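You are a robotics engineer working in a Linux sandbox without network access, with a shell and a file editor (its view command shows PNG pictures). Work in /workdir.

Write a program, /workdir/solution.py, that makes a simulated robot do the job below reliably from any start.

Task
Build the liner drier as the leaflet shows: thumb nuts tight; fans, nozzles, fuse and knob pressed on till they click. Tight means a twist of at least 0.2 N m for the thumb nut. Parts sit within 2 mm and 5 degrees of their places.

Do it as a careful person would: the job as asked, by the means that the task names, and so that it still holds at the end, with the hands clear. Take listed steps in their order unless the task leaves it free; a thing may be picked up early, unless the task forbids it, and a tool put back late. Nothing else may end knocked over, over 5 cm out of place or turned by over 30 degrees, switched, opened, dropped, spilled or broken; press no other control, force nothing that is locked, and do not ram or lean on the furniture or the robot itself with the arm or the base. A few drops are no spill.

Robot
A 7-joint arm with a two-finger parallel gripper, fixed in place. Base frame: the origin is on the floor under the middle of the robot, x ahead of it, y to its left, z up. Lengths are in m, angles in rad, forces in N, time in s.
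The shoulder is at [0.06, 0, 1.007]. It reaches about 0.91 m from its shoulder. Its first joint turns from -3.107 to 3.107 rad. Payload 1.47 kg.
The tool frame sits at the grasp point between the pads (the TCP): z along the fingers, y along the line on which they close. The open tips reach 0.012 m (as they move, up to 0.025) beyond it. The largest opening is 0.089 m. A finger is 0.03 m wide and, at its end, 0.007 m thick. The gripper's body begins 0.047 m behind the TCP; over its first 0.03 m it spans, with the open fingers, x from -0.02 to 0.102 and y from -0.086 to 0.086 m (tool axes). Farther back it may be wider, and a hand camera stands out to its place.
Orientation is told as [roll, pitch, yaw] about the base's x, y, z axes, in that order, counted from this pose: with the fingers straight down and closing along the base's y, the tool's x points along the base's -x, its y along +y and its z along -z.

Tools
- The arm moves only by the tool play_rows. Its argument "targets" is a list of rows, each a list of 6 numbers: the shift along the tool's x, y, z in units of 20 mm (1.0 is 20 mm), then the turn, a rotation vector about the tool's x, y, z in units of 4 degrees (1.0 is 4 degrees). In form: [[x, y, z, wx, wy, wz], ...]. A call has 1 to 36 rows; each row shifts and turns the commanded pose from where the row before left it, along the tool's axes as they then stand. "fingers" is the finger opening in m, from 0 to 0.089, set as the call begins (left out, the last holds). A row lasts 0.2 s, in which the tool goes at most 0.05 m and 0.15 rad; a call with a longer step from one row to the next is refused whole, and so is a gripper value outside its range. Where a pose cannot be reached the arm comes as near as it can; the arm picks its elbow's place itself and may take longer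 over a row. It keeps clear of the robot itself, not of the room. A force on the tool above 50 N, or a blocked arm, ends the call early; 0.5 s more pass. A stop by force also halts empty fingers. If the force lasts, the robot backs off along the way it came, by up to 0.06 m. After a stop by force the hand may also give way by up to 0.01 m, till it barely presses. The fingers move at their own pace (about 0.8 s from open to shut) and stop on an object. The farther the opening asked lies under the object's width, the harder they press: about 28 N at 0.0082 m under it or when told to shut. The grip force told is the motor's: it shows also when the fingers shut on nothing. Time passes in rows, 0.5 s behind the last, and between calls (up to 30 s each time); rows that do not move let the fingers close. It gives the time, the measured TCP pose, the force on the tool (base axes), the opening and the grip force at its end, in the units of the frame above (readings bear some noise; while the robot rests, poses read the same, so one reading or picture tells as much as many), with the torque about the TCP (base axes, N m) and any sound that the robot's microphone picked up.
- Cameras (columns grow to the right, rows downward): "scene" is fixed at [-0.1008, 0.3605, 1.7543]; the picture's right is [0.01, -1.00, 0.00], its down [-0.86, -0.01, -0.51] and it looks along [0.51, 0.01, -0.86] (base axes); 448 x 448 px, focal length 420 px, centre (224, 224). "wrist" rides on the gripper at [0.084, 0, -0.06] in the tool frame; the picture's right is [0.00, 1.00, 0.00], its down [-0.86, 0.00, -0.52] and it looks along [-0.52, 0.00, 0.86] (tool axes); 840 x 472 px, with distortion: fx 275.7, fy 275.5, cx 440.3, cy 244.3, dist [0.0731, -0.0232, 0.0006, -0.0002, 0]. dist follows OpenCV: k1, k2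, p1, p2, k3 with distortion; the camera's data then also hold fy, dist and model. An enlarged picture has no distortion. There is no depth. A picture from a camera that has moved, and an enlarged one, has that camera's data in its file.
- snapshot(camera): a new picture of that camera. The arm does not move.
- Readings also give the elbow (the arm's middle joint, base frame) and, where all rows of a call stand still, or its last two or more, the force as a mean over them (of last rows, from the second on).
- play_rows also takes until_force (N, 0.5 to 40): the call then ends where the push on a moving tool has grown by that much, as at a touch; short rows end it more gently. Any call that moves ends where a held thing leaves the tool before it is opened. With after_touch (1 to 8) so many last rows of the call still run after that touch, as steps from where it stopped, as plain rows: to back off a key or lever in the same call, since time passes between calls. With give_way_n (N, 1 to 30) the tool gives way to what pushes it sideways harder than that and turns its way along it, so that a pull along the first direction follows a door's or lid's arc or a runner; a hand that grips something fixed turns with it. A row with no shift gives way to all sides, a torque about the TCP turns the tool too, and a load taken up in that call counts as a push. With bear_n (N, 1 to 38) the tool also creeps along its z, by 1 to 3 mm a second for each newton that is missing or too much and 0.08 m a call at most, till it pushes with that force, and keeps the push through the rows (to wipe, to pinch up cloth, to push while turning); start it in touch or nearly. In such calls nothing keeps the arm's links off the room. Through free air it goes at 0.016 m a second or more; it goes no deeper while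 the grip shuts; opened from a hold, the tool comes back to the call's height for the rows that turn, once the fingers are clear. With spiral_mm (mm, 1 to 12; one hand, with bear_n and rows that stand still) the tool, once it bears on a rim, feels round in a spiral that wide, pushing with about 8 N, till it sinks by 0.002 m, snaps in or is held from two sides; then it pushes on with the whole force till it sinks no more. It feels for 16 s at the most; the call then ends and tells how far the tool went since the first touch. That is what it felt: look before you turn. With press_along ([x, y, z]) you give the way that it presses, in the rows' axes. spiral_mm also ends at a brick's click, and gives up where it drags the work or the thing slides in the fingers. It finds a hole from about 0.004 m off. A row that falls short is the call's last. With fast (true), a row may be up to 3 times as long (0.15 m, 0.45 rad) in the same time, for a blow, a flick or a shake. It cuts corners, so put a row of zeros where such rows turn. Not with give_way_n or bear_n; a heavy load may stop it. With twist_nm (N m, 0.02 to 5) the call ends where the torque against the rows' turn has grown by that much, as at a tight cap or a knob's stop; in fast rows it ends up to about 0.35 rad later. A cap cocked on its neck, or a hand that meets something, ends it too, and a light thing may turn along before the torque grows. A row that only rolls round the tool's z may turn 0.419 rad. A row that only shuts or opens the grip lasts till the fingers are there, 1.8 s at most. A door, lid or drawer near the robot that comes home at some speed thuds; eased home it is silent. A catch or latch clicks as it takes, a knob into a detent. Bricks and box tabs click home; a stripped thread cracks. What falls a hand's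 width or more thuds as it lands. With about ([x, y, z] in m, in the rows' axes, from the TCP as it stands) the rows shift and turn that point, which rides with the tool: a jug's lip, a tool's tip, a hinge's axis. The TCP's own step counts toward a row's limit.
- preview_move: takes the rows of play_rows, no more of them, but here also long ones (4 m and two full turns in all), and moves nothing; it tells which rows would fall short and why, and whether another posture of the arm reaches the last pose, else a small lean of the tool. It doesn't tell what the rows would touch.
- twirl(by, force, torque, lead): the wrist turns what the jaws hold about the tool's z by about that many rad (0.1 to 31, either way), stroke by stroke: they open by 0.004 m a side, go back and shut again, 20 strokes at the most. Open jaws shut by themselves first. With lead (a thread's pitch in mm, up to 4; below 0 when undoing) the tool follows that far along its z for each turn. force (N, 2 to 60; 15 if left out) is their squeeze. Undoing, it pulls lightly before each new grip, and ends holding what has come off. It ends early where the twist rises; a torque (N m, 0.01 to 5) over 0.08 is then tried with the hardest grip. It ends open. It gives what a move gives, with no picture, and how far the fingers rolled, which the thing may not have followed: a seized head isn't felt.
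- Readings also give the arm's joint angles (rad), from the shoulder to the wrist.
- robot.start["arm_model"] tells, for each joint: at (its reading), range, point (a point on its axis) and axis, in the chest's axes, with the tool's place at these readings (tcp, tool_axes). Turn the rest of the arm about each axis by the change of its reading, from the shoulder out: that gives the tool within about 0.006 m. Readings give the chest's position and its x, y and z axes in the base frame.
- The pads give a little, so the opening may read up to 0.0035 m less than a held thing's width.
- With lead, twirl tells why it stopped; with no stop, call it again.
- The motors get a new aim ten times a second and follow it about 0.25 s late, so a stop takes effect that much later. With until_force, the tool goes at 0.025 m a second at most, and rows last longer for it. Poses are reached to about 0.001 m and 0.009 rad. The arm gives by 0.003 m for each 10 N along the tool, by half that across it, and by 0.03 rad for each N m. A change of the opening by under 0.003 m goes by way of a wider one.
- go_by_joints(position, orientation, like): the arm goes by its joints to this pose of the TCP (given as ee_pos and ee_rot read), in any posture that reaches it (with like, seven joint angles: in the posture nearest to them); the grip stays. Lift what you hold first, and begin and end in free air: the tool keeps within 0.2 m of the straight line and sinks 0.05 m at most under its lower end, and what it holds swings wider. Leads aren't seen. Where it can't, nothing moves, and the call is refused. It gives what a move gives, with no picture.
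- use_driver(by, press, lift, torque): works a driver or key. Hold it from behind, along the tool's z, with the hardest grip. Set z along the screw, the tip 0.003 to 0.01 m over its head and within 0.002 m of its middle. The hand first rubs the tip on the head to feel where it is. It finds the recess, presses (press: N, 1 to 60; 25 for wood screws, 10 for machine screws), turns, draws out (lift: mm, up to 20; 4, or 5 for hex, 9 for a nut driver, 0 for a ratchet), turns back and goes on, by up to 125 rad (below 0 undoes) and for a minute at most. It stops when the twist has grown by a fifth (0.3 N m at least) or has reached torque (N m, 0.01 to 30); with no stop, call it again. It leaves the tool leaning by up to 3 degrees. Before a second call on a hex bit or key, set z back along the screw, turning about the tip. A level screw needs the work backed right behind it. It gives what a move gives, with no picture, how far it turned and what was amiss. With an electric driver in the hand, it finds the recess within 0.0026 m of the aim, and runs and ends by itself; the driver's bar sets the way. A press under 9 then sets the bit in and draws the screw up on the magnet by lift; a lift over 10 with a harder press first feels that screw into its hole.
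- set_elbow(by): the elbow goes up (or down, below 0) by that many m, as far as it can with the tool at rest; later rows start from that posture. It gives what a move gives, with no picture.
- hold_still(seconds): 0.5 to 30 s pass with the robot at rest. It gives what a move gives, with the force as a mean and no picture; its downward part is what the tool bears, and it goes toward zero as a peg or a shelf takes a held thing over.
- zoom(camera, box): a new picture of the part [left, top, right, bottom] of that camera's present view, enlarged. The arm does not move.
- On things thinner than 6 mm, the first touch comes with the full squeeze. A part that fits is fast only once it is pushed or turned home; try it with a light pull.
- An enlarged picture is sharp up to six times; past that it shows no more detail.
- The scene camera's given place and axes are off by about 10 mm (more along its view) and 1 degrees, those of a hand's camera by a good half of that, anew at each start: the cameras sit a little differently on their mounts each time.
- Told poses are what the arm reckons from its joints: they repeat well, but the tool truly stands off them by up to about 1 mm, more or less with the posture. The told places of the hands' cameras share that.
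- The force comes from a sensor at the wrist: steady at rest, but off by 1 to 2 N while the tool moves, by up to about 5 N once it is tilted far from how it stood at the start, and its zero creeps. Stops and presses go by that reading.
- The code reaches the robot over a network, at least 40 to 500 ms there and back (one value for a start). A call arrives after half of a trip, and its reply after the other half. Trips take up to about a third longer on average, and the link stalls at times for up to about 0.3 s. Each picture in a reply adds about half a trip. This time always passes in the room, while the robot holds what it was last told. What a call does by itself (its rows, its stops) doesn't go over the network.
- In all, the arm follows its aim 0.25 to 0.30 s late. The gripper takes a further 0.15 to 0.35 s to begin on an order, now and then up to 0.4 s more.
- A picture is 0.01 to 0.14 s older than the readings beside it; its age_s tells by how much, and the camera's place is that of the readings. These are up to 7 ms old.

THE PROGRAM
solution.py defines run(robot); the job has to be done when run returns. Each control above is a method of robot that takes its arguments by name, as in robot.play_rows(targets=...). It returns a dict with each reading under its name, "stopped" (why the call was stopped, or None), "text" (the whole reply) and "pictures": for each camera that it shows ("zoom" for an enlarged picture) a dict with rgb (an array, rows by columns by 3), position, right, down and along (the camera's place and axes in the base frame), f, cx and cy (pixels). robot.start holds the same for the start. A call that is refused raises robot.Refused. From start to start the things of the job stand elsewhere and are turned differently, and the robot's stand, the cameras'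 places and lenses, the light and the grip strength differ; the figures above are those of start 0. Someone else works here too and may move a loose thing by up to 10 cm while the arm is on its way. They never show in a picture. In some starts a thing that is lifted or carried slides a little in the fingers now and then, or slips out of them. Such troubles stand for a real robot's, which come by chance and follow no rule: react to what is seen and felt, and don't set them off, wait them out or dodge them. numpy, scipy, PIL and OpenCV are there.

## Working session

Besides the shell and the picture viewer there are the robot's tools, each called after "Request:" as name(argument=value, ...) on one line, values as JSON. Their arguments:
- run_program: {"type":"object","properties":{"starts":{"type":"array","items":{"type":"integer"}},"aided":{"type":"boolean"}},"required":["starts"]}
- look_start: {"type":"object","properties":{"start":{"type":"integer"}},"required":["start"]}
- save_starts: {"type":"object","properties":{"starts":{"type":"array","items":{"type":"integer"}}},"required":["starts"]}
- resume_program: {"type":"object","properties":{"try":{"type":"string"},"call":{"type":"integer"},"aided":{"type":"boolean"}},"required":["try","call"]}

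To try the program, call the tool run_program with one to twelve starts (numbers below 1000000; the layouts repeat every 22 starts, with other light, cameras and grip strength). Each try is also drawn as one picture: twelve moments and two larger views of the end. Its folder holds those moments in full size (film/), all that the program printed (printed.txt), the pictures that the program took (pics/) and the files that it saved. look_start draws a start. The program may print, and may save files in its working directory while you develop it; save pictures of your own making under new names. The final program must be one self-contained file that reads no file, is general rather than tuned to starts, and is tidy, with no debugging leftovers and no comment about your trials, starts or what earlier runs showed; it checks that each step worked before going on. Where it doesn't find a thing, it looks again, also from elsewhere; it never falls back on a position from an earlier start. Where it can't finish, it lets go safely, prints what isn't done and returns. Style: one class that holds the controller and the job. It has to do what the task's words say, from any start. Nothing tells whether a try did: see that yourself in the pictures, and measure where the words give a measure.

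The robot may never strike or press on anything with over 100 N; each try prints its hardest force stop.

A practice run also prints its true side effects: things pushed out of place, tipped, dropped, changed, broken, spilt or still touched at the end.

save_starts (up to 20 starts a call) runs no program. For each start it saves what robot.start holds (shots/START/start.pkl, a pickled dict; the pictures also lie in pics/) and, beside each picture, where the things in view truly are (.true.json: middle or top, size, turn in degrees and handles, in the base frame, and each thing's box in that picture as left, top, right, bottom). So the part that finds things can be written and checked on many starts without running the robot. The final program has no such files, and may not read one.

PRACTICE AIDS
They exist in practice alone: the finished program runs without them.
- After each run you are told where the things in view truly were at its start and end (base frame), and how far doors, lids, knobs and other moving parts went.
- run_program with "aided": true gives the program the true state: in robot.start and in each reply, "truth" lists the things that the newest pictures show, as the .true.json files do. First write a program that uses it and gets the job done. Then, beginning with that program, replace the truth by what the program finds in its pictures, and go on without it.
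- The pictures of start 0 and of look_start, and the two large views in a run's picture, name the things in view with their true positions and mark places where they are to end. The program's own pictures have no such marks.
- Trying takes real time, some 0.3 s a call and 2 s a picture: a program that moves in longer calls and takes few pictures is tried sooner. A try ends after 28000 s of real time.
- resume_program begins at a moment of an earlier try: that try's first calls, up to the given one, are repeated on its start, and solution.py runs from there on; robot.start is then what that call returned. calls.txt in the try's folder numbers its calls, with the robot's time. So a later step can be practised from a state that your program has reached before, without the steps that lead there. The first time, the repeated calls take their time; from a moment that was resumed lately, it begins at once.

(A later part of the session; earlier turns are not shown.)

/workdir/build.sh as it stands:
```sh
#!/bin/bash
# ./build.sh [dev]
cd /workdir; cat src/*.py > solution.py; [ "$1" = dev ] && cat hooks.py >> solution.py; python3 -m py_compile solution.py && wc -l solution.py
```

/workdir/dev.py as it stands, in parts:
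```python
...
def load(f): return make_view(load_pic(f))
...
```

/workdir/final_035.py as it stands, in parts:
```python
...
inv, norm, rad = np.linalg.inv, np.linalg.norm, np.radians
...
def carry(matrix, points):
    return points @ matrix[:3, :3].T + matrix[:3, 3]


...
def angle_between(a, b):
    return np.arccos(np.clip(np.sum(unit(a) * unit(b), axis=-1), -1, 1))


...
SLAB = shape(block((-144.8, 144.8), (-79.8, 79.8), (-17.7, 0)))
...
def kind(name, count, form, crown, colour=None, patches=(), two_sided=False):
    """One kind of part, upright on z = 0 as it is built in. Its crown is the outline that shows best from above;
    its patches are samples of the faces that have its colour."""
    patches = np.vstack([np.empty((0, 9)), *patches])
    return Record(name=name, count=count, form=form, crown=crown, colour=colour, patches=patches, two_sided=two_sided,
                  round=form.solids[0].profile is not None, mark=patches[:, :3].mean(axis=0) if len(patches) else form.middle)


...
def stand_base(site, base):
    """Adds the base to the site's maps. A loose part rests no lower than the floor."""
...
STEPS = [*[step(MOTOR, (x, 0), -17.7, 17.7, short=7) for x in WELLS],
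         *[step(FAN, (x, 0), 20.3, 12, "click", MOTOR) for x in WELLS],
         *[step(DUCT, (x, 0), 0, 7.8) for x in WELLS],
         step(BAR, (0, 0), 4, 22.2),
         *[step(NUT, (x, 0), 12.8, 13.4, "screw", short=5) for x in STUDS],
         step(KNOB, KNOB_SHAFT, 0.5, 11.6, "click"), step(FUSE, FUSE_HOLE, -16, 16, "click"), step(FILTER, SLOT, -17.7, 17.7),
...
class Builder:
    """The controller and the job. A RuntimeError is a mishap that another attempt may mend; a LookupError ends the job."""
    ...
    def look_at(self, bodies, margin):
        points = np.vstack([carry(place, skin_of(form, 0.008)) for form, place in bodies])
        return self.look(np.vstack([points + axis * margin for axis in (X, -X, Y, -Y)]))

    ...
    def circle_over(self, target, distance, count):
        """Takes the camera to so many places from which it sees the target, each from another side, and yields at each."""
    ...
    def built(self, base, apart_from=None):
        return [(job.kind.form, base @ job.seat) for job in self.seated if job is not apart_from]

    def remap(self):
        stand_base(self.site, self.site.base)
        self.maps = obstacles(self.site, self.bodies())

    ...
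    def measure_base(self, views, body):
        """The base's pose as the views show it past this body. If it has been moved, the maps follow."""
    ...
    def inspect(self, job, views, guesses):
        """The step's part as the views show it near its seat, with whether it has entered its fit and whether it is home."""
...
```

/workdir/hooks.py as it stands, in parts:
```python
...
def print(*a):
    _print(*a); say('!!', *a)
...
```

Request:
resume_program(try="036_start90", call=491, aided=true)

```text
start 90: the program ran to its end; ended at 1160 s after 2 calls; force stops 0; side effects: none; picture: runs/038_start90/film.png
truly, at the start (base frame, m): liner drier base middle [0.396, 0.272, 0.775], turned -116.0 degrees; fan motor middle [0.338, 0.465, 0.773], turned 154.0 degrees; air duct middle [0.251, 0.422, 0.781], turned 60.0 degrees; heater barrel middle [0.116, 0.339, 0.758], turned 20.0 degrees; fan motor middle [0.653, 0.256, 0.768], turned -122.0 degrees; air duct middle [0.537, 0.137, 0.781], turned 75.0 degrees; heater barrel middle [0.707, 0.102, 0.766], turned 81.0 degrees; clamp bar middle [0.59, 0.034, 0.752], turned 25.0 degrees; air filter middle [0.118, 0.436, 0.754], turned -45.0 degrees; fan middle [0.02, 0.423, 0.748], turned 56.0 degrees; nozzle middle [0.17, 0.63, 0.782], turned 22.0 degrees; thumb nut middle [0.057, 0.503, 0.754], turned -34.0 degrees; fan middle [0.593, -0.086, 0.756], turned 176.0 degrees; nozzle middle [0.708, -0.166, 0.774], turned -169.0 degrees; thumb nut middle [0.789, -0.053, 0.746], turned -114.0 degrees; timer knob middle [0.454, 0.069, 0.753], turned -31.0 degrees
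truly, at the end (base frame, m): 
None
```

```bash
cd /workdir && ls runs/038_start90 runs/038_start90/pics; grep -rn "truth" old_job.py | head -5; cat > solution.py <<'EOF'
import numpy as np
def run(robot):
    print(list(robot.start.keys()))
    replies = [robot.start, robot.zoom(camera="wrist", box=[200, 0, 680, 270]), robot.snapshot(camera="wrist")]
    replies.append(robot.play_rows(targets=[[0, 0, -1, 0, 0, 0]] * 2))
    replies += [robot.snapshot(camera="wrist"), robot.snapshot(camera="scene")]
    for r in replies:
        print(str(r.get("truth"))[:300])
    best = max((r.get("truth") or [] for r in replies), key=len)
    for t in best:
        print(t["name"], np.round(np.array(t.get("centre", [0])) * 1000, 2).tolist(), t.get("tilt"), t.get("turn"))
EOF
```

```text
runs/038_start90:
calls.txt
film
film.png
pics
printed.txt
solution.py

runs/038_start90/pics:
541_zoom.json
541_zoom.png
542_wrist.json
542_wrist.png
543_scene.json
543_scene.png
99:        b = self.robot.start["truth"][0]
110:        pickle.dump(dict(views=views, cal=cal, fing=fing, bench=self.bench, base=base, mount=self.mount, truth=self.robot.start["truth"], start=self.robot.start), open("data.pkl", "wb"))
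```

Request:
resume_program(try="036_start90", call=491, aided=true)

```text
start 90: the program ran to its end; ended at 1162 s after 5 calls; force stops 0; side effects: none; picture: runs/039_start90/film.png
truly, at the start (base frame, m): liner drier base middle [0.396, 0.272, 0.775], turned -116.0 degrees; fan motor middle [0.338, 0.465, 0.773], turned 154.0 degrees; air duct middle [0.251, 0.422, 0.781], turned 60.0 degrees; heater barrel middle [0.116, 0.339, 0.758], turned 20.0 degrees; fan motor middle [0.653, 0.256, 0.768], turned -122.0 degrees; air duct middle [0.537, 0.137, 0.781], turned 75.0 degrees; heater barrel middle [0.707, 0.102, 0.766], turned 81.0 degrees; clamp bar middle [0.59, 0.034, 0.752], turned 25.0 degrees; air filter middle [0.118, 0.436, 0.754], turned -45.0 degrees; fan middle [0.02, 0.423, 0.748], turned 56.0 degrees; nozzle middle [0.17, 0.63, 0.782], turned 22.0 degrees; thumb nut middle [0.057, 0.503, 0.754], turned -34.0 degrees; fan middle [0.593, -0.086, 0.756], turned 176.0 degrees; nozzle middle [0.708, -0.166, 0.774], turned -169.0 degrees; thumb nut middle [0.789, -0.053, 0.746], turned -114.0 degrees; timer knob middle [0.454, 0.069, 0.753], turned -31.0 degrees
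truly, at the end (base frame, m): 
['stopped', 'text', 'time_s', 'ee_pos', 'ee_rot', 'wrist_force', 'wrist_torque', 'grip_width', 'grasp_force', 'joint angles', 'elbow', 'chest position', 'chest axes', '1.27 times; it has an f, cx and cy of its own', 'truth', 'pictures', 'arm_model']
[]
[]
[]
[]
[]
[]
```

```bash
cd /workdir && cat > probe_tail.py <<'EOF'


def run(robot):
    import pickle, gzip
    bench, fl, fx, tall, base, E, cast = pickle.load(open('/workdir/v/rb_%s.pkl' % RUN, 'rb'))
    first = robot.snapshot(camera="wrist")
    robot.start = dict(robot.hold_still(seconds=0.5), pictures=first["pictures"])
    b = Builder(robot); b.correction, b.cast = E, cast
    b.site = Record(bench=bench, bare_floor=fl, bare_fixed=fx, barred=[], tall=[]); stand_base(b.site, base)
    b.seated = list(STEPS); b.remap()
    views, best = [], []
    for x in (0.1, -0.1):
        for _ in b.circle_over(carry(base, np.array([x, 0, 0.05])), 0.27, 4):
            views.append(b.look_at(b.built(base) + [(SLAB, base)], 0.01))
            best = max(best, robot.snapshot(camera="scene").get("truth") or [], key=len)
    for t in best:
        print(t["name"], np.round(np.array(t.get("centre", [0])) * 1000, 2).tolist(), t.get("tilt"), t.get("turn"))
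    for job in STEPS[4:]:
        s = b.inspect(job, views, [job.seat]); now = b.measure_base(views, (job.kind.form, b.site.base @ job.seat))
        e = inv(now @ job.seat) @ s.pose
        print(job.kind.name, (e[:3, 3] * 1e3).round(1), '%.1f deg' % np.degrees(angle_between(e[:3, 2], Z)), '%.2f' % s.share)
EOF
(cat final_035.py; echo "RUN='036_start90'"; cat probe_tail.py) > solution.py
```

```text
(no output)
```

Request:
resume_program(try="036_start90", call=491, aided=true)

```text
start 90: the program ran to its end; ended at 1190 s after 26 calls; force stops 0; side effects: none; picture: runs/040_start90/film.png
truly, at the start (base frame, m): liner drier base middle [0.396, 0.272, 0.775], turned -116.0 degrees; fan motor middle [0.338, 0.465, 0.773], turned 154.0 degrees; air duct middle [0.251, 0.422, 0.781], turned 60.0 degrees; heater barrel middle [0.116, 0.339, 0.758], turned 20.0 degrees; fan motor middle [0.653, 0.256, 0.768], turned -122.0 degrees; air duct middle [0.537, 0.137, 0.781], turned 75.0 degrees; heater barrel middle [0.707, 0.102, 0.766], turned 81.0 degrees; clamp bar middle [0.59, 0.034, 0.752], turned 25.0 degrees; air filter middle [0.118, 0.436, 0.754], turned -45.0 degrees; fan middle [0.02, 0.423, 0.748], turned 56.0 degrees; nozzle middle [0.17, 0.63, 0.782], turned 22.0 degrees; thumb nut middle [0.057, 0.503, 0.754], turned -34.0 degrees; fan middle [0.593, -0.086, 0.756], turned 176.0 degrees; nozzle middle [0.708, -0.166, 0.774], turned -169.0 degrees; thumb nut middle [0.789, -0.053, 0.746], turned -114.0 degrees; timer knob middle [0.454, 0.069, 0.753], turned -31.0 degrees
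truly, at the end (base frame, m): 
duct [ 0.4 -0.   1.1] 0.3 deg 0.67
duct [-0.5  0.6  0.6] 0.4 deg 0.64
clamp bar [-0.3  0.2  0.8] 1.2 deg 0.56
thumb nut [0.3 0.4 0.9] 2.0 deg 0.53
thumb nut [-0.2 -0.1  0.6] 2.3 deg 0.55
knob [-0.1  0.3 -0. ] 1.1 deg 0.60
fuse [-0.  -0.4  0.8] 1.6 deg 0.69
filter [-0.6 -0.8  0.5] 2.0 deg 0.60
heater barrel [ 1.  -0.5  1. ] 0.6 deg 0.50
heater barrel [-0.7  0.3 -0.2] 1.7 deg 0.50
nozzle [ 0.9 -0.6  1.5] 2.1 deg 0.62
nozzle [0.3 0.1 0.5] 1.8 deg 0.54
```

```bash
cd /workdir && ./build.sh && cmp solution.py final_035.py && for r in runs/035_* runs/036_*; do cmp solution.py $r/solution.py || echo DIFF $r; done; echo "--- imports / classes / file access / truth"; grep -nE "^(import|from|class) " solution.py; grep -nE "open\(|pickle|truth|np\.load|imread|imwrite|\.save\(|/workdir" solution.py; echo "--- prints"; grep -n "print(" solution.py; echo "--- words about trials"; grep -niE "\b(trial|start [0-9]|layout|earlier run|debug|todo|fake)\b" solution.py; echo "--- printed in the 16 tries"; grep -H . runs/035_*/printed.txt runs/036_*/printed.txt | grep -v "All parts" | sed 's#runs/##; s#/printed.txt##'; grep -l "All parts" runs/035_*/printed.txt runs/036_*/printed.txt | wc -l; head -20 solution.py
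```

```text
1932 solution.py
--- imports / classes / file access / truth
7:from functools import lru_cache
8:from itertools import islice, product, zip_longest
9:from types import SimpleNamespace as Record
11:import cv2
12:import numpy as np
13:from scipy import ndimage
14:from scipy.optimize import least_squares
15:from scipy.spatial.transform import Rotation
1252:class Builder:
--- prints
1888:                print(f"{job.kind.name}: {mishap}")
1912:                print(f"standing clear: {mishap}")
1923:            print(f"Stopped: {trouble}.")
1926:        print(f"Not in place: {', '.join(undone)}." if undone else "All parts of the liner drier are in place.")
1928:            print(f"In place, but not heard to click or felt to be tight: {', '.join(self.unsure)}.")
--- words about trials
--- printed in the 16 tries
035_start76:knob: the part has slipped out of the fingers
035_start81:heater barrel: the part has slipped out of the fingers
035_start81:heater barrel: the part has slipped out of the fingers
035_start81:nozzle: the part has slipped out of the fingers
035_start89:heater barrel: the fingers didn't close on the part
036_start65:fuse: the fingers didn't close on the part
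036_start75:heater barrel: the part has slipped out of the fingers
036_start90:filter: the fingers didn't close on the part
036_start90:heater barrel: the part has slipped out of the fingers
16
"""Builds the liner drier as its leaflet shows.

Every part is known by its shape. The program finds the parts by fitting these shapes to the edges in
the hand camera's pictures, plans each grip against a height map of the bench, measures the part again
in the fingers, sets it in its place by feel and checks it there before it goes on.
"""
from functools import lru_cache
from itertools import islice, product, zip_longest
from types import SimpleNamespace as Record

import cv2
import numpy as np
from scipy import ndimage
from scipy.optimize import least_squares
from scipy.spatial.transform import Rotation

MM = 1e-3
X, Y, Z = np.eye(3)
inv, norm, rad = np.linalg.inv, np.linalg.norm, np.radians
```

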